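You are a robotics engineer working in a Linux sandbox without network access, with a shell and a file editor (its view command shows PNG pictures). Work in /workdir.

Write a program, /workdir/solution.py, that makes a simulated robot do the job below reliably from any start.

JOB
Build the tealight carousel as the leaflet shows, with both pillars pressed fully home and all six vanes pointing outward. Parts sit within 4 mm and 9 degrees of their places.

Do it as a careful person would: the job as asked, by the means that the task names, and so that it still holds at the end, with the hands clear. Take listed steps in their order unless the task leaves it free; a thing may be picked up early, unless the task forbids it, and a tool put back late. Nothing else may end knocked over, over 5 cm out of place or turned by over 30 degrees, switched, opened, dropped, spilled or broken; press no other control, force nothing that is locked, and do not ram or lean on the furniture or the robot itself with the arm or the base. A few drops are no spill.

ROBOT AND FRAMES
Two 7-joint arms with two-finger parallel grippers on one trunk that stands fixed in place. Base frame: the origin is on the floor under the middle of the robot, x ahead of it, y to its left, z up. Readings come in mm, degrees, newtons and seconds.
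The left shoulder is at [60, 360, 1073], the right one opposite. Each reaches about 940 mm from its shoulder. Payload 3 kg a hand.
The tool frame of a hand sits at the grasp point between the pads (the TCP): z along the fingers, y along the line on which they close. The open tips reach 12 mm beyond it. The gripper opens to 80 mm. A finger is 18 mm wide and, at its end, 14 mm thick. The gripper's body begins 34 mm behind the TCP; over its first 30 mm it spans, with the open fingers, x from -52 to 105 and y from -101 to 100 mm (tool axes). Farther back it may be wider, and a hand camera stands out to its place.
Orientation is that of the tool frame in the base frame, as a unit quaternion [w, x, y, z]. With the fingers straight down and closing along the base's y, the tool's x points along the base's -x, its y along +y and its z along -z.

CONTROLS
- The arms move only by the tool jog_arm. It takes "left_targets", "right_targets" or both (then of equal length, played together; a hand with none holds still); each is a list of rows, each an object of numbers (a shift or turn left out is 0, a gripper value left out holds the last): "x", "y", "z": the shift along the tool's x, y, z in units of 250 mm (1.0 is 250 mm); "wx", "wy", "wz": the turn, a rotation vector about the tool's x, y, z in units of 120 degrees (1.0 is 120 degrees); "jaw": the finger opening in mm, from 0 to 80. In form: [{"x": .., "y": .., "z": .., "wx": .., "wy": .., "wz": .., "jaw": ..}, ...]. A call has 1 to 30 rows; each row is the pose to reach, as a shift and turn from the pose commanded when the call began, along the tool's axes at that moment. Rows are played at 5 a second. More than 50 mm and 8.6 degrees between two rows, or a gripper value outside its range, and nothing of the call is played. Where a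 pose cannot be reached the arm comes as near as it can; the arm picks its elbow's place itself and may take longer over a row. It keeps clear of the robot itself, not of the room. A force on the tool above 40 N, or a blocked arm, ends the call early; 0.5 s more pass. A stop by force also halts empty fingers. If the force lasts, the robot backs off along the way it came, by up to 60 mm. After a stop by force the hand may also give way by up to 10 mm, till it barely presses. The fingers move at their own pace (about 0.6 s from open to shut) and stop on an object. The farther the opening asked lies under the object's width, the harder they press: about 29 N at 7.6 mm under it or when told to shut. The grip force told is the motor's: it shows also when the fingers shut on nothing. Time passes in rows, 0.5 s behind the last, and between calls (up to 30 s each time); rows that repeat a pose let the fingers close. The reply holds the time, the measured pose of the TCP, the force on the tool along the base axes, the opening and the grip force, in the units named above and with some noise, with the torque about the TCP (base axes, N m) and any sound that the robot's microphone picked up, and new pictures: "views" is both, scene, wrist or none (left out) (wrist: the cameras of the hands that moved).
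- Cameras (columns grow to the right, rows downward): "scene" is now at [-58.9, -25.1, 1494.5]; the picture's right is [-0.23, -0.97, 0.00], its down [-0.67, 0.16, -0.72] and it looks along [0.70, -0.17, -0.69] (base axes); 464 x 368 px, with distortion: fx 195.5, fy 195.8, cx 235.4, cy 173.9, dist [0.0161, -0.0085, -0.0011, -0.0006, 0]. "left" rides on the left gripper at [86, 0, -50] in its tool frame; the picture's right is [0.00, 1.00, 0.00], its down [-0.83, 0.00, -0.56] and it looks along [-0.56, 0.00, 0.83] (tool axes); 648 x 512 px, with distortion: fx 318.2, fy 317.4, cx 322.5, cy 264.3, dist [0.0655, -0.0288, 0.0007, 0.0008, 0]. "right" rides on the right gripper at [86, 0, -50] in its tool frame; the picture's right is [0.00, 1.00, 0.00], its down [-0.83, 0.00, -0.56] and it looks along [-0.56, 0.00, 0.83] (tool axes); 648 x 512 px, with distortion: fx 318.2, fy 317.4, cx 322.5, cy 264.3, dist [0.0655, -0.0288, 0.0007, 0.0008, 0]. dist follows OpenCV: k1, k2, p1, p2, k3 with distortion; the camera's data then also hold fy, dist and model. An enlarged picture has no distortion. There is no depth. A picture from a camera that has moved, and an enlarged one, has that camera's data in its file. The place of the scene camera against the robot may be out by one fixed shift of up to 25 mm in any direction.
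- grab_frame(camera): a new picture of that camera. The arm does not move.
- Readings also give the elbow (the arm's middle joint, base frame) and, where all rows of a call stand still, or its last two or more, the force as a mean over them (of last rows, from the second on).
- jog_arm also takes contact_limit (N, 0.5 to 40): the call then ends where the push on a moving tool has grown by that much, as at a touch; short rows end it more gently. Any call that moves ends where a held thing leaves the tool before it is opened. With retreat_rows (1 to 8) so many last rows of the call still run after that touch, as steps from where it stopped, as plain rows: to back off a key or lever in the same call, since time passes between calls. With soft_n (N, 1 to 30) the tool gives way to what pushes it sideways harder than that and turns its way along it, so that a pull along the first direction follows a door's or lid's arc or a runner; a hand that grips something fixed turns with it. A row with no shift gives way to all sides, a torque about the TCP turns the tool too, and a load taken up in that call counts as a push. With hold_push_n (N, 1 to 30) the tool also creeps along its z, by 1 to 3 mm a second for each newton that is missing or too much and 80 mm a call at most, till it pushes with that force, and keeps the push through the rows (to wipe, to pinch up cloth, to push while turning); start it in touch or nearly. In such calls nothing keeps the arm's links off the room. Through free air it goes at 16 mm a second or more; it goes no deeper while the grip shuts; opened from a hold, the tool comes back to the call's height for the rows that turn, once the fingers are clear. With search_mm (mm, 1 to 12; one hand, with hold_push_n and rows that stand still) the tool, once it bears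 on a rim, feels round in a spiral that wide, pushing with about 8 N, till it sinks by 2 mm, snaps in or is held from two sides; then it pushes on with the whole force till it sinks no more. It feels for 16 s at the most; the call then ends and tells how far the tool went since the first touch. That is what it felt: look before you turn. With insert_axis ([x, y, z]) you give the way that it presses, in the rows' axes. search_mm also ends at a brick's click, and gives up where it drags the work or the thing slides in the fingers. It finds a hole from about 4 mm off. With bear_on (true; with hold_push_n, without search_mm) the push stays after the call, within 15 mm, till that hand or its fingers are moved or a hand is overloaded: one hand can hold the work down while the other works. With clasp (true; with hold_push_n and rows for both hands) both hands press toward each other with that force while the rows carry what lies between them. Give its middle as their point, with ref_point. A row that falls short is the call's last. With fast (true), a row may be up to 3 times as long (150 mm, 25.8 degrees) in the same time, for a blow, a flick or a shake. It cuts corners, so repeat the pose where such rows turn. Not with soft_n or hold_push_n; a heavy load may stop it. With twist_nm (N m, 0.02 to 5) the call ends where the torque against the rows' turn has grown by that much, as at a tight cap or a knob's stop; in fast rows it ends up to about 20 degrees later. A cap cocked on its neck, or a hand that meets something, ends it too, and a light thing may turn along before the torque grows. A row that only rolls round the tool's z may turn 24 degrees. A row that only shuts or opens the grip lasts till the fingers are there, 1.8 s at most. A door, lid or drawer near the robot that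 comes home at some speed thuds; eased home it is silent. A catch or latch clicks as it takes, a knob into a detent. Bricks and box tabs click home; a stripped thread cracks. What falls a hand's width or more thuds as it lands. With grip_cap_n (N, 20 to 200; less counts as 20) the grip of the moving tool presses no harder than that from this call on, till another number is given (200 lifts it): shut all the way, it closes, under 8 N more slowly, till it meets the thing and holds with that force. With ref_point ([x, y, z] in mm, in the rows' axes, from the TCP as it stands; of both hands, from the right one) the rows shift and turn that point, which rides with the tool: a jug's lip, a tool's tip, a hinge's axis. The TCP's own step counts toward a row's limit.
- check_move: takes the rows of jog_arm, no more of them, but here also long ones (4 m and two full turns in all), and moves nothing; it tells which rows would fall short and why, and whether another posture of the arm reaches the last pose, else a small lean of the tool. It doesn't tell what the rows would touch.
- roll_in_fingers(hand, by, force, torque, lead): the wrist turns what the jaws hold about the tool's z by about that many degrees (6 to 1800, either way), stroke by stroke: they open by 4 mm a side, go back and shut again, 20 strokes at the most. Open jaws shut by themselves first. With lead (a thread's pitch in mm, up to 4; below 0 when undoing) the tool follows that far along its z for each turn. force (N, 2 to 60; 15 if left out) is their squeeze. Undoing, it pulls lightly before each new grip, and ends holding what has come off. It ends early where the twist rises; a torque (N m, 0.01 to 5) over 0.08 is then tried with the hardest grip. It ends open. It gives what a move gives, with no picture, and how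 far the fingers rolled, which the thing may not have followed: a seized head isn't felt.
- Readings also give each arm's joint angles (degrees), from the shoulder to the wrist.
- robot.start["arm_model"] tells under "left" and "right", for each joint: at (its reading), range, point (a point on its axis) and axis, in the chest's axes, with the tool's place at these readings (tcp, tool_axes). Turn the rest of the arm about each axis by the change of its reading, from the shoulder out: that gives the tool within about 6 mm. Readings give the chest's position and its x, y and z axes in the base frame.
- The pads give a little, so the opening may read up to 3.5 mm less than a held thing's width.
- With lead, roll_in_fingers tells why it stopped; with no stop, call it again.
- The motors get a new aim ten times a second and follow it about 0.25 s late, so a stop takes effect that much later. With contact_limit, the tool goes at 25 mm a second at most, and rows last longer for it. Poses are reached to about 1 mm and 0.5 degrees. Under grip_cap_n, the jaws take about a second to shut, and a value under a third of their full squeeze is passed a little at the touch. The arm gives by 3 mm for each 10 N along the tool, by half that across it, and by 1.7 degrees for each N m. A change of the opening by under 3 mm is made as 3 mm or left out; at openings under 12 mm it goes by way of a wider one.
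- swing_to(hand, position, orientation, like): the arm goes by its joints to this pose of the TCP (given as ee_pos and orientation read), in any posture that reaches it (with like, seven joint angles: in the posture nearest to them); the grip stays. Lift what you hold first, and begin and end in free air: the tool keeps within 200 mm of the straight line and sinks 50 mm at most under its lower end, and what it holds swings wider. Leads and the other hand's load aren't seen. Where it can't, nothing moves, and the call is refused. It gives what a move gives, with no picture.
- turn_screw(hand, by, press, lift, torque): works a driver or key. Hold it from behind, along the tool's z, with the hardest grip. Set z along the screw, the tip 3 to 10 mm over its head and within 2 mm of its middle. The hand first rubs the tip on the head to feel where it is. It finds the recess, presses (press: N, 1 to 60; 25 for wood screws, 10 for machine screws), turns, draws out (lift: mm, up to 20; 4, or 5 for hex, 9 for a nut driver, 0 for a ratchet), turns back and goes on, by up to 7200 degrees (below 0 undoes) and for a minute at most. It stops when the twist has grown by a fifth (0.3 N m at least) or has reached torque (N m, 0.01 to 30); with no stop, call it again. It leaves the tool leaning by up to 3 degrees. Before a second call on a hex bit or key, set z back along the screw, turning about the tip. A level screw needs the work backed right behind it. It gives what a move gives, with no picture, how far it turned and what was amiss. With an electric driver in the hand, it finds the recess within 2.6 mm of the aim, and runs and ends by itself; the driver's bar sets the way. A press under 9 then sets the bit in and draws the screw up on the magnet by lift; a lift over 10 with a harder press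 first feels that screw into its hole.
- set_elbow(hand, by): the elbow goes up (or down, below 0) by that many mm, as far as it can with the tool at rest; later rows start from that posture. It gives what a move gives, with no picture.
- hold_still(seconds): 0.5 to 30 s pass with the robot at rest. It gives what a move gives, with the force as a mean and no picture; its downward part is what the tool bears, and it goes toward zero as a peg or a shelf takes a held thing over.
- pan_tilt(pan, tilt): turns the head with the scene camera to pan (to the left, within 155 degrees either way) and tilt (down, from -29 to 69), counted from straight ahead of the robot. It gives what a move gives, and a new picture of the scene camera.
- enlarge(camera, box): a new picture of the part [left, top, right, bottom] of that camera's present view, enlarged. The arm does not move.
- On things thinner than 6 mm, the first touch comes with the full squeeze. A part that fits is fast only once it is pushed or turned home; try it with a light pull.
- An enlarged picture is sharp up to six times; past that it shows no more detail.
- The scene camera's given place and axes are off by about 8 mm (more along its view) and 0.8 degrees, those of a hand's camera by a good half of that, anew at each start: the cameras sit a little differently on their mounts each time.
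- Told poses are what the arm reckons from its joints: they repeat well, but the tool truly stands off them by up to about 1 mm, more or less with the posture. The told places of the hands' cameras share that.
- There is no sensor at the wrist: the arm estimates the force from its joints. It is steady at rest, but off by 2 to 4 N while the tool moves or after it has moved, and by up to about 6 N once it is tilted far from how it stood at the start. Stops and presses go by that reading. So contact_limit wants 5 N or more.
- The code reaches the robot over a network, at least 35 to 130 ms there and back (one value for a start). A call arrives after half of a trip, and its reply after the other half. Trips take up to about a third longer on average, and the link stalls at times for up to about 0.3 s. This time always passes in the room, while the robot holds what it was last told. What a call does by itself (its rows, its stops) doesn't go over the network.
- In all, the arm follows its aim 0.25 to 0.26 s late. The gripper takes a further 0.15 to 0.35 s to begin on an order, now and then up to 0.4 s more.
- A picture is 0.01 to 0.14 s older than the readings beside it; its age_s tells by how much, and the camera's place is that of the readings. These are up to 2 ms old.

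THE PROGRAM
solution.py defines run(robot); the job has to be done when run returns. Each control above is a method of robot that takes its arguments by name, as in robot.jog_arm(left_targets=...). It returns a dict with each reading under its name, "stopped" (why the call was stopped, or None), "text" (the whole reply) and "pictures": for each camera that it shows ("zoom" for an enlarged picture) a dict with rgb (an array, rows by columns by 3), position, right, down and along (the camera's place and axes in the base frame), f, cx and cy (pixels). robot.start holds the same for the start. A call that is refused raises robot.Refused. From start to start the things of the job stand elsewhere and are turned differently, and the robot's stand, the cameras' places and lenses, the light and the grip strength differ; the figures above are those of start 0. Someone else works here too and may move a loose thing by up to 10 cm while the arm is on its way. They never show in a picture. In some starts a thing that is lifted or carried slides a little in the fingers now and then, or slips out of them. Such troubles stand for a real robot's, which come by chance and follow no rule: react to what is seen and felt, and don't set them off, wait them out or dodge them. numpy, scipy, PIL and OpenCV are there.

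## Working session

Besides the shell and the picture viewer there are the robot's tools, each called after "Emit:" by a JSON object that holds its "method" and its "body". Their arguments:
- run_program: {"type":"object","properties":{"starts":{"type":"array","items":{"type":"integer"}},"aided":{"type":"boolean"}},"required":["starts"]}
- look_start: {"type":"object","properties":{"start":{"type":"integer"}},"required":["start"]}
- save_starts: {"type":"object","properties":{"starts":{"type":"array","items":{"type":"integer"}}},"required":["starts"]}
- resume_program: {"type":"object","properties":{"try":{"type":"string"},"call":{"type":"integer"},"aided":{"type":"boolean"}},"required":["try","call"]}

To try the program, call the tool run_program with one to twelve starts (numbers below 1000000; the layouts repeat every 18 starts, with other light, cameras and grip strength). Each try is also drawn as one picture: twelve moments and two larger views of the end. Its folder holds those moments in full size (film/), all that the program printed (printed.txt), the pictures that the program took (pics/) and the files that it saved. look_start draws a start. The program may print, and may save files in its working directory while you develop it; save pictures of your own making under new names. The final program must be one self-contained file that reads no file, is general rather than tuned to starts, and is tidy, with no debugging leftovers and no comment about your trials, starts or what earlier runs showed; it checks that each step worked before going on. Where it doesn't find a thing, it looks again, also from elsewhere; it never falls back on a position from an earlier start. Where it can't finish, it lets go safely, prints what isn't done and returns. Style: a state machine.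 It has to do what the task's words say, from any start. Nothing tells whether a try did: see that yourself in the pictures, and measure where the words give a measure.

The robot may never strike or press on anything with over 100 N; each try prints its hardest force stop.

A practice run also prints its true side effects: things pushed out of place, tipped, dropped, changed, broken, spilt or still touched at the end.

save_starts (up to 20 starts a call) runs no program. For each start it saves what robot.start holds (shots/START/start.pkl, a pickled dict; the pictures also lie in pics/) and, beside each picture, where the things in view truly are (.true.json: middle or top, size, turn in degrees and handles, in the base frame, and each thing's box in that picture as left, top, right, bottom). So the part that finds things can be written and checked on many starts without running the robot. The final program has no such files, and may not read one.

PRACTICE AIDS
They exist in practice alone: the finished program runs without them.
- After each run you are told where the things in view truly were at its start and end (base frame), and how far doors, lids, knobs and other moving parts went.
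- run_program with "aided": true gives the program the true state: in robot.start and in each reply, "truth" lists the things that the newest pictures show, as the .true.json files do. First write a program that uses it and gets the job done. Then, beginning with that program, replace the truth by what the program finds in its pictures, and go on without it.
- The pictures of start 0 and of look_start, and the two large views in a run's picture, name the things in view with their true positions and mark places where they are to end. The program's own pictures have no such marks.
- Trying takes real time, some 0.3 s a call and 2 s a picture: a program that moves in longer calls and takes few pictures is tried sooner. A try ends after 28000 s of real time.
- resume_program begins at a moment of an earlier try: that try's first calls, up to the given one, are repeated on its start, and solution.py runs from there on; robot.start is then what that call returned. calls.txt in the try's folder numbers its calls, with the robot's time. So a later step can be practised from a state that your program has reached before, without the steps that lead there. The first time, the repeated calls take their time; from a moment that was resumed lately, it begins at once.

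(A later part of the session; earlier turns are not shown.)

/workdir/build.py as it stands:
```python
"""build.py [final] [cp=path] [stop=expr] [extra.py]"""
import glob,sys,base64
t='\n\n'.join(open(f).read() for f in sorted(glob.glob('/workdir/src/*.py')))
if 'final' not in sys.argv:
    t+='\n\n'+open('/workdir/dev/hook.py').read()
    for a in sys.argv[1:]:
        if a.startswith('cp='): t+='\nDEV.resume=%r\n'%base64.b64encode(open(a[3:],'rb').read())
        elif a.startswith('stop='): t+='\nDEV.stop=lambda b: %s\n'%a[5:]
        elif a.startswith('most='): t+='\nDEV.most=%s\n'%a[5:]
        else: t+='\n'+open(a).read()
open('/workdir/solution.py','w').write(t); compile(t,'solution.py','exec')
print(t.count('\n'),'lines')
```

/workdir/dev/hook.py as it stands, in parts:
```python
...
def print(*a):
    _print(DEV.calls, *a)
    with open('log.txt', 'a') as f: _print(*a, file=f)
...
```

View /workdir/runs/034_start39/film.png

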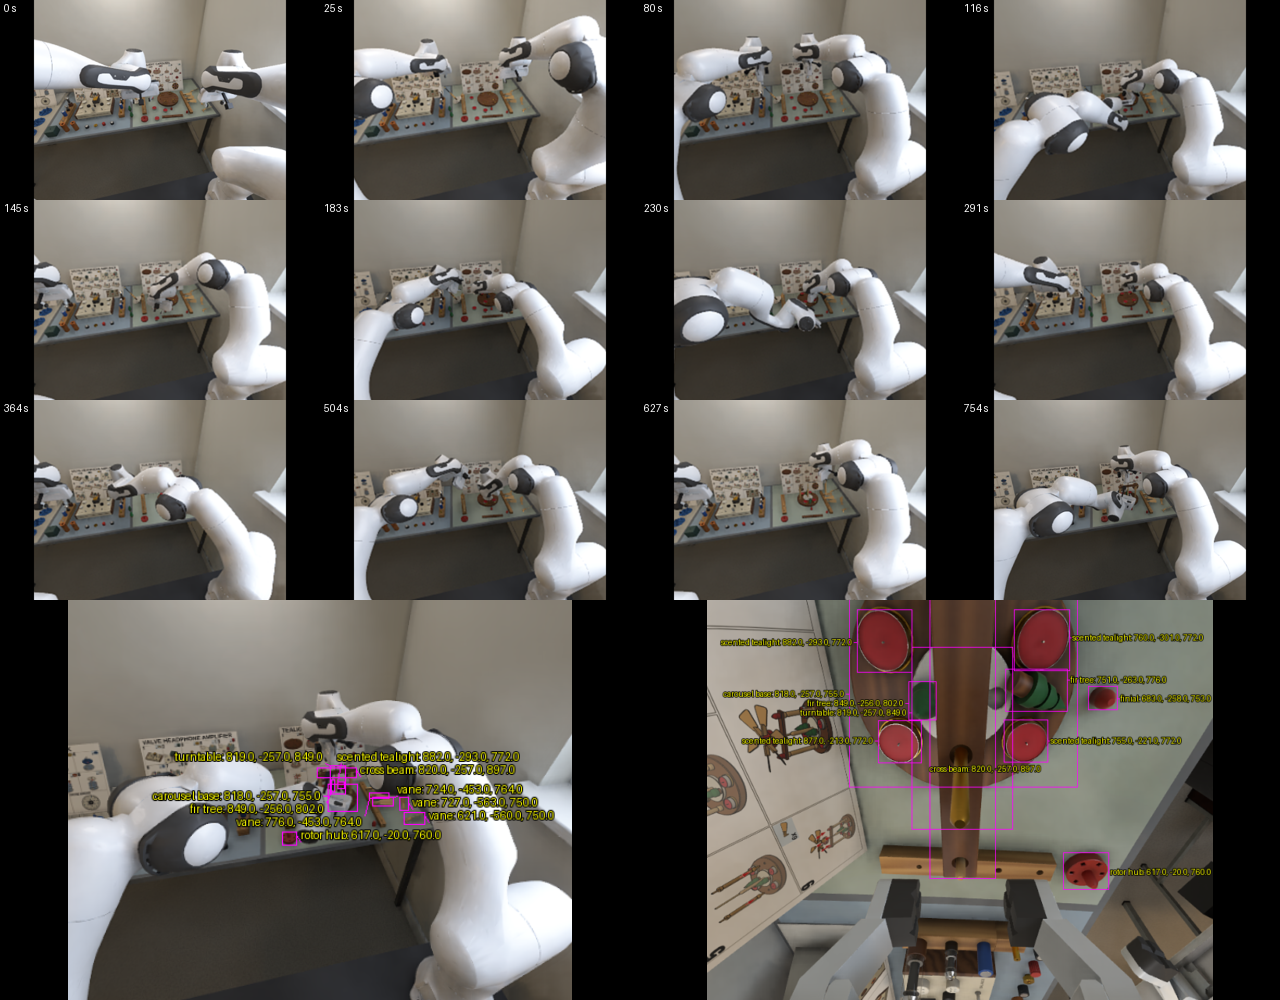

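```bash
cd /workdir && cat dev/mont.py; python3 - <<'E'
import cv2,numpy as np
ims=[cv2.imread(f'runs/{r}/m{n:03d}.jpg')[:, :648] for r,n in (('034_start39',58),('034_start39',59),('032_start39',58),('032_start39',59))]
cv2.imwrite('dev/mont.png',np.vstack([np.hstack(ims[:2]),np.hstack(ims[2:])]))
E
```

```text
"""mont.py RUN out w m1 m2 ..: montage of overlays"""
import sys,cv2,numpy as np
run,w=sys.argv[1],int(sys.argv[2]); ims=[]
for m in sys.argv[3:]:
    side=m[-1] if m[-1] in 'ab' else ''
    im=cv2.imread(f'/workdir/runs/{run}/m{int(m.rstrip("ab")):03d}.jpg')
    parts=[im[:,i:i+648] for i in range(0,im.shape[1],648)]
    ims+=[cv2.resize(p,(w,w*512//648),interpolation=cv2.INTER_AREA) for i,p in enumerate(parts) if not side or i=='ab'.index(side)]
n=max(1,1300//w)
while len(ims)%n and len(ims)>n: ims.append(0*ims[0])
cv2.imwrite('/workdir/dev/mont.png',np.vstack([np.hstack(ims[i:i+n]) for i in range(0,len(ims),n)]))
```

View /workdir/dev/mont.png

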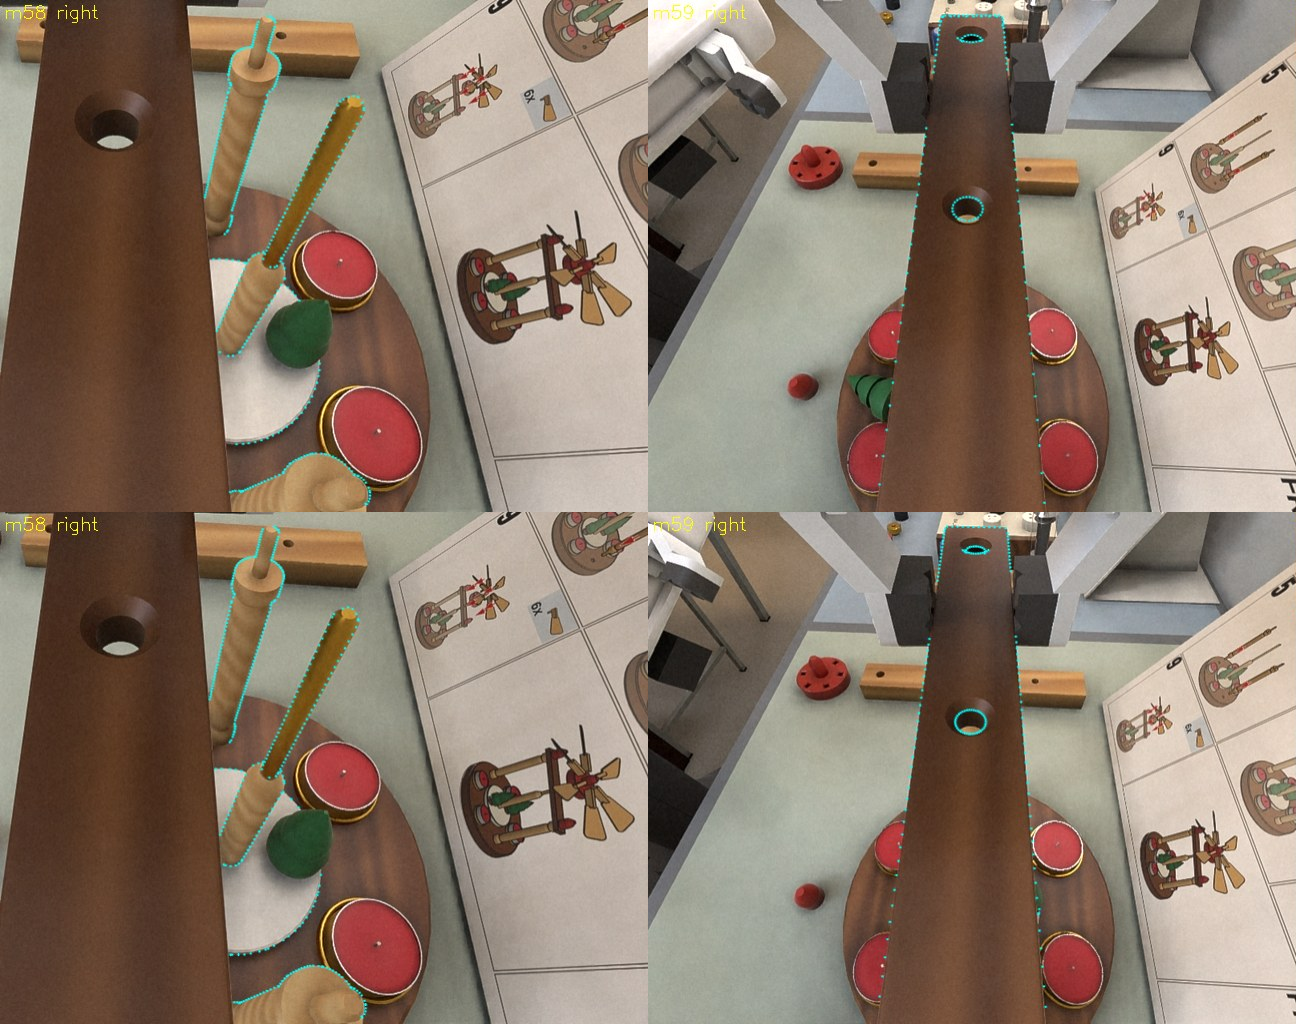

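```bash
cd /workdir && python3 - <<'E'
import cv2,numpy as np,glob
fs=['runs/034_start39/film/09_504s.png','runs/034_start39/film/10_627s.png']
ims=[]
for f in fs:
    im=cv2.imread(f); print(im.shape); h,w=im.shape[:2]
    ims.append(cv2.resize(im[int(h*.38):int(h*.62),int(w*.42):int(w*.66)],(648,512),interpolation=cv2.INTER_CUBIC))
ims+= [cv2.imread(f'runs/034_start39/m{n:03d}.jpg')[:, :648] for n in (56,57)]
cv2.imwrite('dev/mont.png',np.vstack([np.hstack(ims[:2]),np.hstack(ims[2:])]))
E
ls runs/034_start39/pics | head -30; sed -n '286,310p' runs/034_start39/calls.txt | cut -c1-150;  sed -n '286,310p' runs/032_start39/calls.txt | cut -c1-150
```

```text
(400, 640, 3)
(400, 640, 3)
447_zoom.json
447_zoom.png
455_zoom.json
455_zoom.png
461_zoom.json
461_zoom.png
466_zoom.json
466_zoom.png
467_zoom.json
467_zoom.png
473_zoom.json
473_zoom.png
474_zoom.json
474_zoom.png
475_zoom.json
475_zoom.png
478_zoom.json
478_zoom.png
479_zoom.json
479_zoom.png
482_zoom.json
482_zoom.png
483_zoom.json
483_zoom.png
489_zoom.json
489_zoom.png
490_zoom.json
490_zoom.png
495_zoom.json
495_zoom.png
286 489.3 s jog_arm
287 490.4 s hold_still
288 490.6 s enlarge
289 493.9 s jog_arm
290 495.2 s jog_arm
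291 496.3 s hold_still
292 496.4 s enlarge
293 500.4 s jog_arm
294 503.0 s jog_arm
295 504.1 s hold_still
296 504.3 s enlarge
297 505.7 s enlarge
298 505.8 s enlarge
299 508.8 s jog_arm
300 510.0 s hold_still
301 510.1 s enlarge
302 510.3 s enlarge
303 516.4 s jog_arm
304 518.2 s jog_arm
305 520.4 s jog_arm
306 521.5 s hold_still
307 521.7 s enlarge
308 521.8 s enlarge
309 525.2 s jog_arm
310 528.0 s jog_arm
286 485.2 s jog_arm
287 486.3 s hold_still
288 486.5 s enlarge
289 489.6 s jog_arm
290 491.1 s jog_arm
291 492.2 s hold_still
292 492.3 s enlarge
293 496.5 s jog_arm
294 499.1 s jog_arm
295 500.2 s hold_still
296 500.4 s enlarge
297 501.8 s enlarge
298 501.9 s enlarge
299 505.0 s jog_arm
300 506.1 s hold_still
301 506.2 s enlarge
302 506.4 s enlarge
303 512.7 s jog_arm
304 514.5 s jog_arm
305 516.8 s jog_arm
306 517.9 s hold_still
307 518.0 s enlarge
308 518.2 s enlarge
309 521.5 s jog_arm
310 525.0 s jog_arm
```

View /workdir/dev/mont.png

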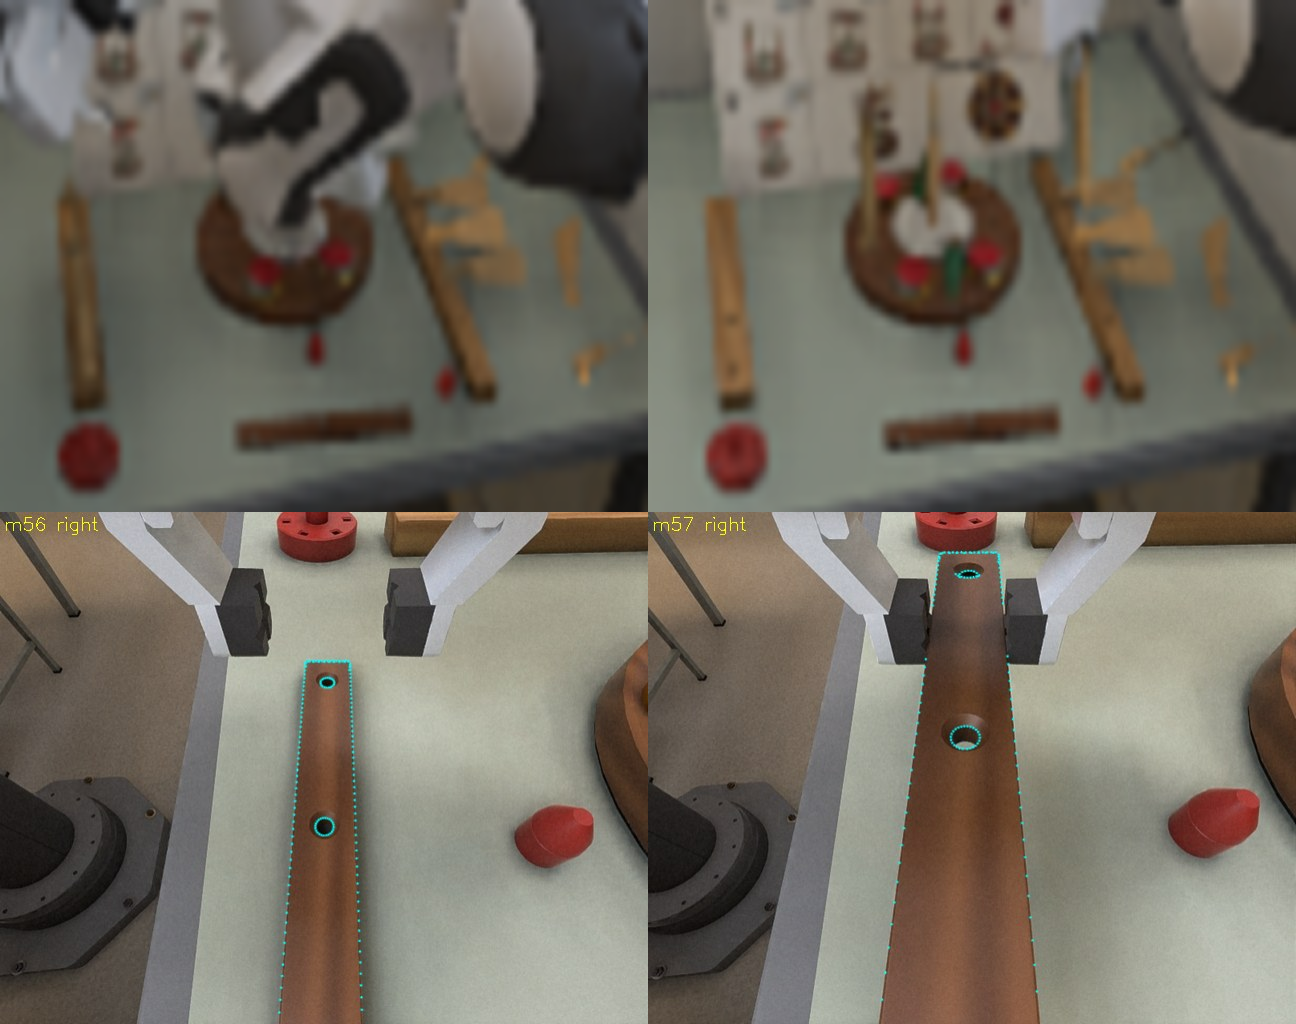

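```bash
cd /workdir && rm -rf /tmp/src_035 && cp -r src /tmp/src_035 && python3 build.py most=8 && df -h /workdir | tail -1 && du -sh runs
```

```text
2756 lines
/dev/vda        252G  7.7G   74G  10% /
6.2G	runs
```

Emit:
{"method": "run_program", "body": {"starts": [54,55,56,57,58,59,60,61,62,63,64,65]}}

```text
start 54: the program ran to its end; ended at 2140 s after 1310 calls; force stops 0; side effects: tc vane on the floor; picture: runs/035_start54/film.png
truly, at the start (base frame, mm): carousel base middle [802.0, -254.0, 755.0], turned -94.0 degrees; scented tealight middle [701.0, 109.0, 748.0], turned 33.0 degrees; scented tealight middle [748.0, 41.0, 748.0], turned 115.0 degrees; scented tealight middle [675.0, -93.0, 748.0], turned 69.0 degrees; scented tealight middle [593.0, -102.0, 748.0], turned 77.0 degrees; finial middle [647.0, -278.0, 753.0], turned 134.0 degrees; fir tree middle [688.0, 31.0, 772.0], turned -124.0 degrees; finial middle [659.0, -461.0, 753.0], turned 107.0 degrees; fir tree middle [854.0, 58.0, 772.0], turned 159.0 degrees; turntable middle [873.0, -136.0, 833.0], turned -87.0 degrees; cross beam middle [600.0, -245.0, 745.0], turned -90.0 degrees; rotor hub middle [615.0, 106.0, 760.0], turned -40.0 degrees; vane middle [648.0, -203.0, 750.0], turned 65.0 degrees; vane middle [724.0, -570.0, 750.0], turned -18.0 degrees; vane middle [724.0, -453.0, 764.0], turned -90.0 degrees; vane middle [776.0, -453.0, 764.0], turned -90.0 degrees
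truly, at the end (base frame, mm): carousel base middle [802.0, -254.0, 755.0], turned -94.0 degrees; scented tealight middle [744.0, -210.0, 772.0], turned -6.0 degrees; scented tealight middle [865.0, -218.0, 772.0], turned 79.0 degrees; scented tealight middle [860.0, -298.0, 772.0], turned -4.0 degrees; scented tealight middle [738.0, -289.0, 772.0], turned 55.0 degrees; finial middle [797.0, -325.0, 915.0], turned -120.0 degrees; fir tree middle [832.0, -256.0, 802.0], turned 50.0 degrees; finial middle [809.0, -182.0, 915.0], turned 124.0 degrees; fir tree middle [773.0, -251.0, 802.0], turned -5.0 degrees; turntable middle [803.0, -253.0, 849.0], turned 86.0 degrees; cross beam middle [803.0, -253.0, 897.0], turned 86.0 degrees; rotor hub middle [804.0, -252.0, 958.0], turned -95.0 degrees; vane middle [863.0, -224.0, 952.0], turned 25.0 degrees; vane middle [809.0, -187.0, 952.0], turned 85.0 degrees; vane middle [745.0, -280.0, 956.0], turned -155.0 degrees; vane middle [858.0, -289.0, 955.0], turned -35.0 degrees
494 While in state 'approach': the finial is not where it was.
844 While in state 'approach': the vane is not where it was.
914 While in state 'single_out': no vane is in sight.
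1016 While in state 'single_out': no vane is in sight.
1115 While in state 'single_out': no vane is in sight.
1209 While in state 'single_out': there is no way to get at a vane.
1242 While in state 'single_out': there is no way to get at a vane.
1278 While in state 'single_out': there is no way to get at a vane.
1310 While in state 'single_out': there is no way to get at a vane.
1310 end; real 2518 s, cpu 528 s, mishaps 9

start 55: the program ran to its end; ended at 1496 s after 933 calls; force stops 0; side effects: none; picture: runs/035_start55/film.png
truly, at the start (base frame, mm): carousel base middle [816.0, -241.0, 755.0], turned -92.0 degrees; scented tealight middle [605.0, -87.0, 748.0], turned -11.0 degrees; scented tealight middle [594.0, 126.0, 748.0], turned 168.0 degrees; scented tealight middle [895.0, -98.0, 748.0], turned -179.0 degrees; scented tealight middle [656.0, -326.0, 748.0], turned -99.0 degrees; finial middle [676.0, -194.0, 753.0], turned 128.0 degrees; fir tree middle [715.0, -101.0, 772.0], turned -178.0 degrees; finial middle [728.0, -371.0, 753.0], turned -12.0 degrees; fir tree middle [787.0, 105.0, 772.0], turned 104.0 degrees; turntable middle [851.0, 61.0, 833.0], turned 45.0 degrees; cross beam middle [590.0, -228.0, 745.0], turned -96.0 degrees; rotor hub middle [678.0, 43.0, 760.0], turned 94.0 degrees; vane middle [572.0, -453.0, 746.0], turned -104.0 degrees; vane middle [672.0, -453.0, 764.0], turned -90.0 degrees; vane middle [724.0, -453.0, 764.0], turned -90.0 degrees; vane middle [776.0, -453.0, 764.0], turned -90.0 degrees
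truly, at the end (base frame, mm): carousel base middle [816.0, -241.0, 755.0], turned -92.0 degrees; scented tealight middle [878.0, -204.0, 772.0], turned -56.0 degrees; scented tealight middle [757.0, -199.0, 772.0], turned 144.0 degrees; scented tealight middle [875.0, -284.0, 772.0], turned 79.0 degrees; scented tealight middle [754.0, -279.0, 772.0], turned -88.0 degrees; finial middle [814.0, -313.0, 915.0], turned 112.0 degrees; fir tree middle [846.0, -242.0, 802.0], turned -180.0 degrees; finial middle [820.0, -169.0, 915.0], turned -17.0 degrees; fir tree middle [786.0, -240.0, 802.0], turned -169.0 degrees; turntable middle [816.0, -241.0, 849.0], turned -93.0 degrees; cross beam middle [817.0, -241.0, 897.0], turned -92.0 degrees; rotor hub middle [817.0, -241.0, 958.0], turned 87.0 degrees; vane middle [759.0, -271.0, 954.0], turned -153.0 degrees; vane middle [814.0, -306.0, 954.0], turned -93.0 degrees; vane middle [872.0, -276.0, 954.0], turned -33.0 degrees; vane middle [820.0, -176.0, 954.0], turned 87.0 degrees
480 While in state 'approach': the beam is not where it was.
933 The carousel is built.
933 end; real 2008 s, cpu 333 s, mishaps 1

start 56: the program ran to its end; ended at 1801 s after 1172 calls; force stops 0; side effects: tc vane on the floor; picture: runs/035_start56/film.png
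truly, at the start (base frame, mm): carousel base middle [818.0, -261.0, 755.0], turned 83.0 degrees; scented tealight middle [648.0, -100.0, 748.0], turned 48.0 degrees; scented tealight middle [705.0, 44.0, 748.0], turned -167.0 degrees; scented tealight middle [637.0, 114.0, 748.0], turned -112.0 degrees; scented tealight middle [573.0, -88.0, 748.0], turned 51.0 degrees; finial middle [658.0, -348.0, 753.0], turned 1.0 degrees; fir tree middle [775.0, -93.0, 772.0], turned -16.0 degrees; finial middle [563.0, -227.0, 753.0], turned -26.0 degrees; fir tree middle [841.0, 38.0, 772.0], turned -147.0 degrees; turntable middle [863.0, -131.0, 833.0], turned -169.0 degrees; cross beam middle [616.0, -236.0, 745.0], turned -99.0 degrees; rotor hub middle [621.0, 7.0, 760.0], turned -87.0 degrees; vane middle [581.0, -344.0, 750.0], turned 62.0 degrees; vane middle [672.0, -453.0, 764.0], turned -90.0 degrees; vane middle [724.0, -453.0, 764.0], turned -90.0 degrees; vane middle [776.0, -453.0, 764.0], turned -90.0 degrees
truly, at the end (base frame, mm): carousel base middle [818.0, -261.0, 755.0], turned 83.0 degrees; scented tealight middle [873.0, -308.0, 772.0], turned -48.0 degrees; scented tealight middle [763.0, -213.0, 772.0], turned -65.0 degrees; scented tealight middle [883.0, -229.0, 772.0], turned -139.0 degrees; scented tealight middle [753.0, -293.0, 772.0], turned 30.0 degrees; finial middle [828.0, -188.0, 915.0], turned -26.0 degrees; fir tree middle [849.0, -262.0, 802.0], turned 100.0 degrees; finial middle [810.0, -332.0, 915.0], turned -35.0 degrees; fir tree middle [789.0, -258.0, 802.0], turned -24.0 degrees; turntable middle [819.0, -260.0, 849.0], turned 86.0 degrees; cross beam middle [819.0, -260.0, 897.0], turned -97.0 degrees; rotor hub middle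 [821.0, -259.0, 958.0], turned -94.0 degrees; vane middle [816.0, -324.0, 955.0], turned -94.0 degrees; vane middle [767.0, -222.0, 956.0], turned 146.0 degrees; vane middle [825.0, -194.0, 953.0], turned 86.0 degrees; vane middle [879.0, -230.0, 951.0], turned 26.0 degrees
143 While in state 'insert': the tealight won't go in.
837 While in state 'approach': the vane is not where it was.
967 While in state 'single_out': no vane is in sight.
1001 While in state 'single_out': there is no way to get at a vane.
1035 While in state 'single_out': there is no way to get at a vane.
1068 While in state 'single_out': there is no way to get at a vane.
1103 While in state 'single_out': there is no way to get at a vane.
1138 While in state 'single_out': there is no way to get at a vane.
1172 While in state 'single_out': there is no way to get at a vane.
1172 end; real 2100 s, cpu 335 s, mishaps 9

start 57: the program ran to its end; ended at 1520 s after 953 calls; force stops 1, the hardest at 40 N; side effects: none; picture: runs/035_start57/film.png
truly, at the start (base frame, mm): carousel base middle [818.0, -257.0, 755.0], turned -86.0 degrees; scented tealight middle [598.0, -118.0, 748.0], turned -86.0 degrees; scented tealight middle [720.0, -113.0, 748.0], turned 5.0 degrees; scented tealight middle [864.0, -107.0, 748.0], turned -105.0 degrees; scented tealight middle [674.0, -202.0, 748.0], turned -94.0 degrees; finial middle [620.0, -377.0, 753.0], turned -106.0 degrees; fir tree middle [740.0, 95.0, 772.0], turned 40.0 degrees; finial middle [683.0, -258.0, 753.0], turned 0.0 degrees; fir tree middle [667.0, 81.0, 772.0], turned -179.0 degrees; turntable middle [843.0, 65.0, 833.0], turned 92.0 degrees; cross beam middle [603.0, -247.0, 745.0], turned -96.0 degrees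; rotor hub middle [617.0, -20.0, 760.0], turned -118.0 degrees; vane middle [621.0, -560.0, 750.0], turned -79.0 degrees; vane middle [727.0, -563.0, 750.0], turned -20.0 degrees; vane middle [724.0, -453.0, 764.0], turned -90.0 degrees; vane middle [776.0, -453.0, 764.0], turned -90.0 degrees
truly, at the end (base frame, mm): carousel base middle [802.0, -220.0, 755.0], turned -86.0 degrees; scented tealight middle [860.0, -177.0, 772.0], turned 173.0 degrees; scented tealight middle [866.0, -256.0, 772.0], turned -87.0 degrees; scented tealight middle [740.0, -184.0, 772.0], turned -57.0 degrees; scented tealight middle [744.0, -263.0, 772.0], turned -29.0 degrees; finial middle [799.0, -147.0, 915.0], turned -107.0 degrees; fir tree middle [832.0, -218.0, 802.0], turned 135.0 degrees; finial middle [808.0, -291.0, 915.0], turned 70.0 degrees; fir tree middle [773.0, -222.0, 802.0], turned 172.0 degrees; turntable middle [803.0, -220.0, 849.0], turned -86.0 degrees; cross beam middle [804.0, -219.0, 897.0], turned -86.0 degrees; rotor hub middle [805.0, -219.0, 958.0], turned -145.0 degrees; vane middle [858.0, -182.0, 953.0], turned 35.0 degrees; vane middle [799.0, -154.0, 954.0], turned 95.0 degrees; vane middle [751.0, -257.0, 955.0], turned -145.0 degrees; vane middle [810.0, -285.0, 954.0], turned -85.0 degrees
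55 While in state 'insert': the place for the tealight is not where it was.
953 The carousel is built.
953 end; real 2030 s, cpu 325 s, mishaps 1

start 58: the program ran to its end; ended at 1752 s after 1077 calls; force stops 0; side effects: none; picture: runs/035_start58/film.png
truly, at the start (base frame, mm): carousel base middle [813.0, -252.0, 755.0], turned -97.0 degrees; scented tealight middle [604.0, -128.0, 748.0], turned 100.0 degrees; scented tealight middle [683.0, -104.0, 748.0], turned -80.0 degrees; scented tealight middle [741.0, -100.0, 748.0], turned -93.0 degrees; scented tealight middle [665.0, -170.0, 748.0], turned -83.0 degrees; finial middle [564.0, 42.0, 753.0], turned 144.0 degrees; fir tree middle [886.0, 60.0, 772.0], turned 138.0 degrees; finial middle [667.0, -306.0, 753.0], turned 83.0 degrees; fir tree middle [632.0, -1.0, 772.0], turned 64.0 degrees; turntable middle [841.0, -111.0, 833.0], turned -154.0 degrees; cross beam middle [604.0, -257.0, 745.0], turned -94.0 degrees; rotor hub middle [633.0, 65.0, 760.0], turned 89.0 degrees; vane middle [620.0, -453.0, 764.0], turned -90.0 degrees; vane middle [573.0, -211.0, 745.0], turned 34.0 degrees; vane middle [760.0, -525.0, 750.0], turned -88.0 degrees; vane middle [621.0, -567.0, 750.0], turned -4.0 degrees
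truly, at the end (base frame, mm): carousel base middle [813.0, -252.0, 755.0], turned -97.0 degrees; scented tealight middle [878.0, -221.0, 772.0], turned -2.0 degrees; scented tealight middle [869.0, -299.0, 772.0], turned -152.0 degrees; scented tealight middle [757.0, -205.0, 772.0], turned -172.0 degrees; scented tealight middle [747.0, -284.0, 772.0], turned -87.0 degrees; finial middle [803.0, -323.0, 915.0], turned 130.0 degrees; fir tree middle [783.0, -251.0, 802.0], turned -85.0 degrees; finial middle [821.0, -181.0, 915.0], turned 140.0 degrees; fir tree middle [842.0, -254.0, 802.0], turned -77.0 degrees; turntable middle [812.0, -252.0, 849.0], turned 87.0 degrees; cross beam middle [812.0, -252.0, 897.0], turned -97.0 degrees; rotor hub middle [812.0, -252.0, 958.0], turned 23.0 degrees; vane middle [804.0, -317.0, 954.0], turned -97.0 degrees; vane middle [760.0, -213.0, 954.0], turned 143.0 degrees; vane middle [864.0, -292.0, 954.0], turned -37.0 degrees; vane middle [752.0, -278.0, 954.0], turned -157.0 degrees
728 While in state 'approach': the vane is not where it was.
1077 The carousel is built.
1077 end; real 2105 s, cpu 363 s, mishaps 1

start 59: the program ran to its end; ended at 1779 s after 1051 calls; force stops 0; side effects: none; picture: runs/035_start59/film.png
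truly, at the start (base frame, mm): carousel base middle [817.0, -201.0, 755.0], turned -88.0 degrees; scented tealight middle [741.0, -37.0, 748.0], turned -118.0 degrees; scented tealight middle [855.0, -63.0, 748.0], turned 6.0 degrees; scented tealight middle [857.0, 133.0, 748.0], turned -86.0 degrees; scented tealight middle [768.0, 145.0, 748.0], turned -15.0 degrees; finial middle [643.0, -253.0, 753.0], turned 122.0 degrees; fir tree middle [564.0, 96.0, 772.0], turned -112.0 degrees; finial middle [651.0, -69.0, 753.0], turned 33.0 degrees; fir tree middle [596.0, 13.0, 772.0], turned -79.0 degrees; turntable middle [865.0, 25.0, 848.0], turned -90.0 degrees; cross beam middle [594.0, -135.0, 745.0], turned -101.0 degrees; rotor hub middle [645.0, 136.0, 760.0], turned 130.0 degrees; vane middle [656.0, -495.0, 750.0], turned 50.0 degrees; vane middle [631.0, -296.0, 750.0], turned 166.0 degrees; vane middle [619.0, -201.0, 750.0], turned 179.0 degrees; vane middle [776.0, -403.0, 764.0], turned -90.0 degrees
truly, at the end (base frame, mm): carousel base middle [817.0, -201.0, 755.0], turned -88.0 degrees; scented tealight middle [877.0, -158.0, 772.0], turned -167.0 degrees; scented tealight middle [755.0, -162.0, 772.0], turned -111.0 degrees; scented tealight middle [757.0, -243.0, 772.0], turned -5.0 degrees; scented tealight middle [879.0, -239.0, 772.0], turned -2.0 degrees; finial middle [815.0, -128.0, 915.0], turned -178.0 degrees; fir tree middle [847.0, -199.0, 802.0], turned -58.0 degrees; finial middle [820.0, -272.0, 915.0], turned 39.0 degrees; fir tree middle [788.0, -202.0, 802.0], turned -82.0 degrees; turntable middle [817.0, -201.0, 849.0], turned 92.0 degrees; cross beam middle [818.0, -200.0, 897.0], turned -88.0 degrees; rotor hub middle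 [818.0, -200.0, 958.0], turned 90.0 degrees; vane middle [874.0, -167.0, 954.0], turned 30.0 degrees; vane middle [817.0, -135.0, 954.0], turned 90.0 degrees; vane middle [762.0, -233.0, 954.0], turned -150.0 degrees; vane middle [818.0, -265.0, 954.0], turned -90.0 degrees
180 While in state 'approach': the tealight is not where it was.
1051 The carousel is built.
1051 end; real 2042 s, cpu 304 s, mishaps 1

start 60: the program ran to its end; ended at 1636 s after 1033 calls; force stops 0; side effects: none; picture: runs/035_start60/film.png
truly, at the start (base frame, mm): carousel base middle [811.0, -263.0, 755.0], turned -91.0 degrees; scented tealight middle [668.0, -266.0, 748.0], turned -57.0 degrees; scented tealight middle [599.0, 112.0, 748.0], turned 157.0 degrees; scented tealight middle [646.0, -78.0, 748.0], turned -17.0 degrees; scented tealight middle [650.0, -195.0, 748.0], turned -76.0 degrees; finial middle [737.0, -104.0, 753.0], turned -166.0 degrees; fir tree middle [909.0, 101.0, 772.0], turned 63.0 degrees; finial middle [562.0, -49.0, 753.0], turned 53.0 degrees; fir tree middle [748.0, 69.0, 772.0], turned 39.0 degrees; turntable middle [859.0, -107.0, 833.0], turned 131.0 degrees; cross beam middle [595.0, -241.0, 745.0], turned -88.0 degrees; rotor hub middle [611.0, 34.0, 760.0], turned -174.0 degrees; vane middle [620.0, -453.0, 764.0], turned -90.0 degrees; vane middle [671.0, -509.0, 750.0], turned -103.0 degrees; vane middle [724.0, -453.0, 764.0], turned -90.0 degrees; vane middle [636.0, -367.0, 750.0], turned -30.0 degrees
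truly, at the end (base frame, mm): carousel base middle [811.0, -263.0, 755.0], turned -91.0 degrees; scented tealight middle [749.0, -301.0, 772.0], turned -55.0 degrees; scented tealight middle [751.0, -222.0, 772.0], turned 126.0 degrees; scented tealight middle [871.0, -304.0, 772.0], turned -109.0 degrees; scented tealight middle [874.0, -224.0, 772.0], turned -178.0 degrees; finial middle [813.0, -191.0, 915.0], turned -147.0 degrees; fir tree middle [782.0, -262.0, 802.0], turned -124.0 degrees; finial middle [810.0, -335.0, 915.0], turned 77.0 degrees; fir tree middle [841.0, -263.0, 802.0], turned -124.0 degrees; turntable middle [811.0, -263.0, 849.0], turned 90.0 degrees; cross beam middle [812.0, -263.0, 897.0], turned -91.0 degrees; rotor hub middle [812.0, -263.0, 958.0], turned 150.0 degrees; vane middle [756.0, -295.0, 954.0], turned -150.0 degrees; vane middle [812.0, -328.0, 954.0], turned -90.0 degrees; vane middle [755.0, -230.0, 954.0], turned 150.0 degrees; vane middle [869.0, -295.0, 954.0], turned -30.0 degrees
253 While in state 'single_out': there is no way to get at a tree.
289 While in state 'single_out': there is no way to get at a tree.
323 While in state 'single_out': there is no way to get at a tree.
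1033 The carousel is built.
1033 end; real 1930 s, cpu 287 s, mishaps 3

start 61: the program ran to its end; ended at 1425 s after 915 calls; force stops 1, the hardest at 40 N; side effects: none; picture: runs/035_start61/film.png
truly, at the start (base frame, mm): carousel base middle [814.0, -245.0, 755.0], turned -90.0 degrees; scented tealight middle [761.0, -99.0, 748.0], turned -173.0 degrees; scented tealight middle [645.0, -286.0, 748.0], turned 131.0 degrees; scented tealight middle [818.0, 60.0, 748.0], turned -51.0 degrees; scented tealight middle [669.0, -102.0, 748.0], turned -79.0 degrees; finial middle [637.0, -607.0, 753.0], turned 48.0 degrees; fir tree middle [627.0, 123.0, 772.0], turned -30.0 degrees; finial middle [631.0, -362.0, 753.0], turned 157.0 degrees; fir tree middle [716.0, 50.0, 772.0], turned 122.0 degrees; turntable middle [865.0, -25.0, 848.0], turned -90.0 degrees; cross beam middle [580.0, -223.0, 745.0], turned -87.0 degrees; rotor hub middle [609.0, -12.0, 760.0], turned -111.0 degrees; vane middle [620.0, -453.0, 764.0], turned -90.0 degrees; vane middle [672.0, -453.0, 764.0], turned -90.0 degrees; vane middle [724.0, -453.0, 764.0], turned -90.0 degrees; vane middle [774.0, -522.0, 750.0], turned -109.0 degrees
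truly, at the end (base frame, mm): carousel base middle [814.0, -245.0, 755.0], turned -90.0 degrees; scented tealight middle [875.0, -205.0, 772.0], turned 134.0 degrees; scented tealight middle [753.0, -204.0, 772.0], turned 129.0 degrees; scented tealight middle [753.0, -284.0, 772.0], turned 118.0 degrees; scented tealight middle [874.0, -285.0, 772.0], turned -176.0 degrees; finial middle [815.0, -172.0, 915.0], turned -131.0 degrees; fir tree middle [784.0, -244.0, 802.0], turned -106.0 degrees; finial middle [815.0, -316.0, 915.0], turned -167.0 degrees; fir tree middle [844.0, -244.0, 802.0], turned -55.0 degrees; turntable middle [814.0, -244.0, 849.0], turned 90.0 degrees; cross beam middle [815.0, -244.0, 897.0], turned -90.0 degrees; rotor hub middle [815.0, -244.0, 958.0], turned -149.0 degrees; vane middle [816.0, -309.0, 954.0], turned -89.0 degrees; vane middle [759.0, -277.0, 955.0], turned -149.0 degrees; vane middle [872.0, -276.0, 953.0], turned -29.0 degrees; vane middle [871.0, -210.0, 953.0], turned 31.0 degrees
915 The carousel is built.
915 end; real 1846 s, cpu 280 s, mishaps 0

start 62: the program ran to its end; ended at 1481 s after 894 calls; force stops 0; side effects: none; picture: runs/035_start62/film.png
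truly, at the start (base frame, mm): carousel base middle [822.0, -254.0, 755.0], turned -92.0 degrees; scented tealight middle [672.0, -302.0, 748.0], turned 174.0 degrees; scented tealight middle [679.0, 78.0, 748.0], turned 25.0 degrees; scented tealight middle [747.0, -105.0, 748.0], turned -122.0 degrees; scented tealight middle [657.0, -201.0, 748.0], turned -90.0 degrees; finial middle [635.0, -106.0, 753.0], turned 0.0 degrees; fir tree middle [785.0, 49.0, 772.0], turned 72.0 degrees; finial middle [735.0, 60.0, 753.0], turned 74.0 degrees; fir tree middle [583.0, 98.0, 772.0], turned -3.0 degrees; turntable middle [865.0, -25.0, 848.0], turned -90.0 degrees; cross beam middle [573.0, -239.0, 745.0], turned 91.0 degrees; rotor hub middle [623.0, -9.0, 760.0], turned -100.0 degrees; vane middle [582.0, -455.0, 757.0], turned 38.0 degrees; vane middle [672.0, -453.0, 764.0], turned -90.0 degrees; vane middle [599.0, -196.0, 746.0], turned 80.0 degrees; vane middle [776.0, -453.0, 764.0], turned -90.0 degrees
truly, at the end (base frame, mm): carousel base middle [822.0, -254.0, 755.0], turned -92.0 degrees; scented tealight middle [881.0, -296.0, 772.0], turned 82.0 degrees; scented tealight middle [763.0, -211.0, 772.0], turned 37.0 degrees; scented tealight middle [884.0, -216.0, 772.0], turned -154.0 degrees; scented tealight middle [759.0, -291.0, 772.0], turned -68.0 degrees; finial middle [820.0, -325.0, 915.0], turned -20.0 degrees; fir tree middle [853.0, -255.0, 802.0], turned -92.0 degrees; finial middle [826.0, -182.0, 915.0], turned 109.0 degrees; fir tree middle [793.0, -252.0, 802.0], turned -153.0 degrees; turntable middle [823.0, -253.0, 849.0], turned 87.0 degrees; cross beam middle [823.0, -253.0, 897.0], turned 88.0 degrees; rotor hub middle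 [824.0, -253.0, 958.0], turned -152.0 degrees; vane middle [768.0, -219.0, 955.0], turned 148.0 degrees; vane middle [766.0, -284.0, 955.0], turned -152.0 degrees; vane middle [879.0, -287.0, 953.0], turned -32.0 degrees; vane middle [826.0, -188.0, 954.0], turned 88.0 degrees
894 The carousel is built.
894 end; real 1777 s, cpu 255 s, mishaps 0

start 63: the program ran to its end; ended at 1429 s after 893 calls; force stops 0; side effects: none; picture: runs/035_start63/film.png
truly, at the start (base frame, mm): carousel base middle [773.0, -239.0, 755.0], turned -86.0 degrees; scented tealight middle [583.0, -80.0, 748.0], turned 107.0 degrees; scented tealight middle [728.0, 55.0, 748.0], turned -107.0 degrees; scented tealight middle [658.0, -91.0, 748.0], turned 43.0 degrees; scented tealight middle [641.0, 41.0, 748.0], turned 74.0 degrees; finial middle [741.0, -102.0, 753.0], turned -99.0 degrees; fir tree middle [621.0, 139.0, 772.0], turned 17.0 degrees; finial middle [784.0, -376.0, 753.0], turned 65.0 degrees; fir tree middle [608.0, -18.0, 772.0], turned 158.0 degrees; turntable middle [869.0, -110.0, 833.0], turned -31.0 degrees; cross beam middle [587.0, -206.0, 745.0], turned -94.0 degrees; rotor hub middle [881.0, 68.0, 760.0], turned 156.0 degrees; vane middle [830.0, -583.0, 750.0], turned -35.0 degrees; vane middle [672.0, -453.0, 764.0], turned -90.0 degrees; vane middle [562.0, -321.0, 750.0], turned 74.0 degrees; vane middle [776.0, -453.0, 764.0], turned -90.0 degrees
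truly, at the end (base frame, mm): carousel base middle [773.0, -239.0, 755.0], turned -86.0 degrees; scented tealight middle [831.0, -196.0, 772.0], turned 18.0 degrees; scented tealight middle [709.0, -203.0, 772.0], turned 163.0 degrees; scented tealight middle [836.0, -275.0, 772.0], turned 19.0 degrees; scented tealight middle [716.0, -283.0, 772.0], turned 35.0 degrees; finial middle [778.0, -310.0, 915.0], turned -86.0 degrees; fir tree middle [803.0, -237.0, 802.0], turned 100.0 degrees; finial middle [769.0, -167.0, 915.0], turned 68.0 degrees; fir tree middle [744.0, -241.0, 802.0], turned 178.0 degrees; turntable middle [774.0, -239.0, 849.0], turned -86.0 degrees; cross beam middle [774.0, -238.0, 897.0], turned -86.0 degrees; rotor hub middle [774.0, -238.0, 958.0], turned 155.0 degrees; vane middle [769.0, -173.0, 954.0], turned 95.0 degrees; vane middle [780.0, -304.0, 954.0], turned -85.0 degrees; vane middle [715.0, -211.0, 954.0], turned 155.0 degrees; vane middle [721.0, -276.0, 954.0], turned -145.0 degrees
893 The carousel is built.
893 end; real 1810 s, cpu 273 s, mishaps 0

start 64: the program ran to its end; ended at 1604 s after 1021 calls; force stops 0; side effects: none; picture: runs/035_start64/film.png
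truly, at the start (base frame, mm): carousel base middle [800.0, -245.0, 755.0], turned -90.0 degrees; scented tealight middle [835.0, -92.0, 748.0], turned -179.0 degrees; scented tealight middle [610.0, -64.0, 748.0], turned 151.0 degrees; scented tealight middle [732.0, 81.0, 748.0], turned -6.0 degrees; scented tealight middle [594.0, -370.0, 748.0], turned 10.0 degrees; finial middle [773.0, -368.0, 753.0], turned 64.0 degrees; fir tree middle [672.0, -98.0, 772.0], turned 117.0 degrees; finial middle [714.0, -375.0, 753.0], turned 80.0 degrees; fir tree middle [812.0, 47.0, 772.0], turned -4.0 degrees; turntable middle [931.0, 49.0, 845.0], turned 15.0 degrees; cross beam middle [638.0, -236.0, 745.0], turned -101.0 degrees; rotor hub middle [644.0, 71.0, 760.0], turned -20.0 degrees; vane middle [618.0, -572.0, 750.0], turned -119.0 degrees; vane middle [672.0, -453.0, 764.0], turned -90.0 degrees; vane middle [724.0, -453.0, 764.0], turned -90.0 degrees; vane middle [776.0, -453.0, 764.0], turned -90.0 degrees
truly, at the end (base frame, mm): carousel base middle [800.0, -245.0, 755.0], turned -90.0 degrees; scented tealight middle [739.0, -204.0, 772.0], turned -144.0 degrees; scented tealight middle [862.0, -285.0, 772.0], turned 136.0 degrees; scented tealight middle [861.0, -205.0, 772.0], turned -27.0 degrees; scented tealight middle [739.0, -284.0, 772.0], turned -26.0 degrees; finial middle [801.0, -173.0, 915.0], turned 53.0 degrees; fir tree middle [830.0, -244.0, 802.0], turned -153.0 degrees; finial middle [801.0, -316.0, 915.0], turned 76.0 degrees; fir tree middle [770.0, -245.0, 802.0], turned 172.0 degrees; turntable middle [800.0, -245.0, 849.0], turned 91.0 degrees; cross beam middle [801.0, -244.0, 897.0], turned -90.0 degrees; rotor hub middle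 [801.0, -244.0, 958.0], turned -29.0 degrees; vane middle [858.0, -276.0, 954.0], turned -29.0 degrees; vane middle [745.0, -278.0, 954.0], turned -149.0 degrees; vane middle [802.0, -310.0, 954.0], turned -89.0 degrees; vane middle [743.0, -213.0, 954.0], turned 151.0 degrees
605 While in state 'release': the hub doesn't sit right.
1021 The carousel is built.
1021 end; real 2041 s, cpu 330 s, mishaps 1

start 65: the program ran to its end; ended at 1636 s after 969 calls; force stops 0; side effects: none; picture: runs/035_start65/film.png
truly, at the start (base frame, mm): carousel base middle [800.0, -245.0, 755.0], turned -90.0 degrees; scented tealight middle [656.0, -325.0, 748.0], turned 38.0 degrees; scented tealight middle [573.0, -52.0, 748.0], turned -157.0 degrees; scented tealight middle [881.0, 82.0, 748.0], turned 137.0 degrees; scented tealight middle [658.0, -172.0, 748.0], turned -80.0 degrees; finial middle [555.0, -321.0, 753.0], turned 18.0 degrees; fir tree middle [642.0, 74.0, 772.0], turned -165.0 degrees; finial middle [810.0, -378.0, 753.0], turned 3.0 degrees; fir tree middle [638.0, -54.0, 772.0], turned 97.0 degrees; turntable middle [865.0, -25.0, 848.0], turned -90.0 degrees; cross beam middle [600.0, -245.0, 745.0], turned -90.0 degrees; rotor hub middle [709.0, -97.0, 760.0], turned -179.0 degrees; vane middle [602.0, -505.0, 750.0], turned -108.0 degrees; vane middle [756.0, -579.0, 750.0], turned 3.0 degrees; vane middle [724.0, -453.0, 764.0], turned -90.0 degrees; vane middle [776.0, -453.0, 764.0], turned -90.0 degrees
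truly, at the end (base frame, mm): carousel base middle [800.0, -245.0, 755.0], turned -90.0 degrees; scented tealight middle [861.0, -205.0, 772.0], turned 161.0 degrees; scented tealight middle [738.0, -205.0, 772.0], turned -149.0 degrees; scented tealight middle [861.0, -285.0, 772.0], turned 48.0 degrees; scented tealight middle [740.0, -285.0, 772.0], turned -102.0 degrees; finial middle [800.0, -317.0, 915.0], turned 42.0 degrees; fir tree middle [770.0, -244.0, 802.0], turned -152.0 degrees; finial middle [801.0, -173.0, 915.0], turned -2.0 degrees; fir tree middle [830.0, -245.0, 802.0], turned -175.0 degrees; turntable middle [800.0, -245.0, 849.0], turned 90.0 degrees; cross beam middle [800.0, -244.0, 897.0], turned -90.0 degrees; rotor hub middle [800.0, -244.0, 958.0], turned 151.0 degrees; vane middle [856.0, -211.0, 954.0], turned 31.0 degrees; vane middle [799.0, -179.0, 954.0], turned 91.0 degrees; vane middle [801.0, -310.0, 954.0], turned -89.0 degrees; vane middle [744.0, -278.0, 954.0], turned -149.0 degrees
969 The carousel is built.
969 end; real 2068 s, cpu 353 s, mishaps 0
```

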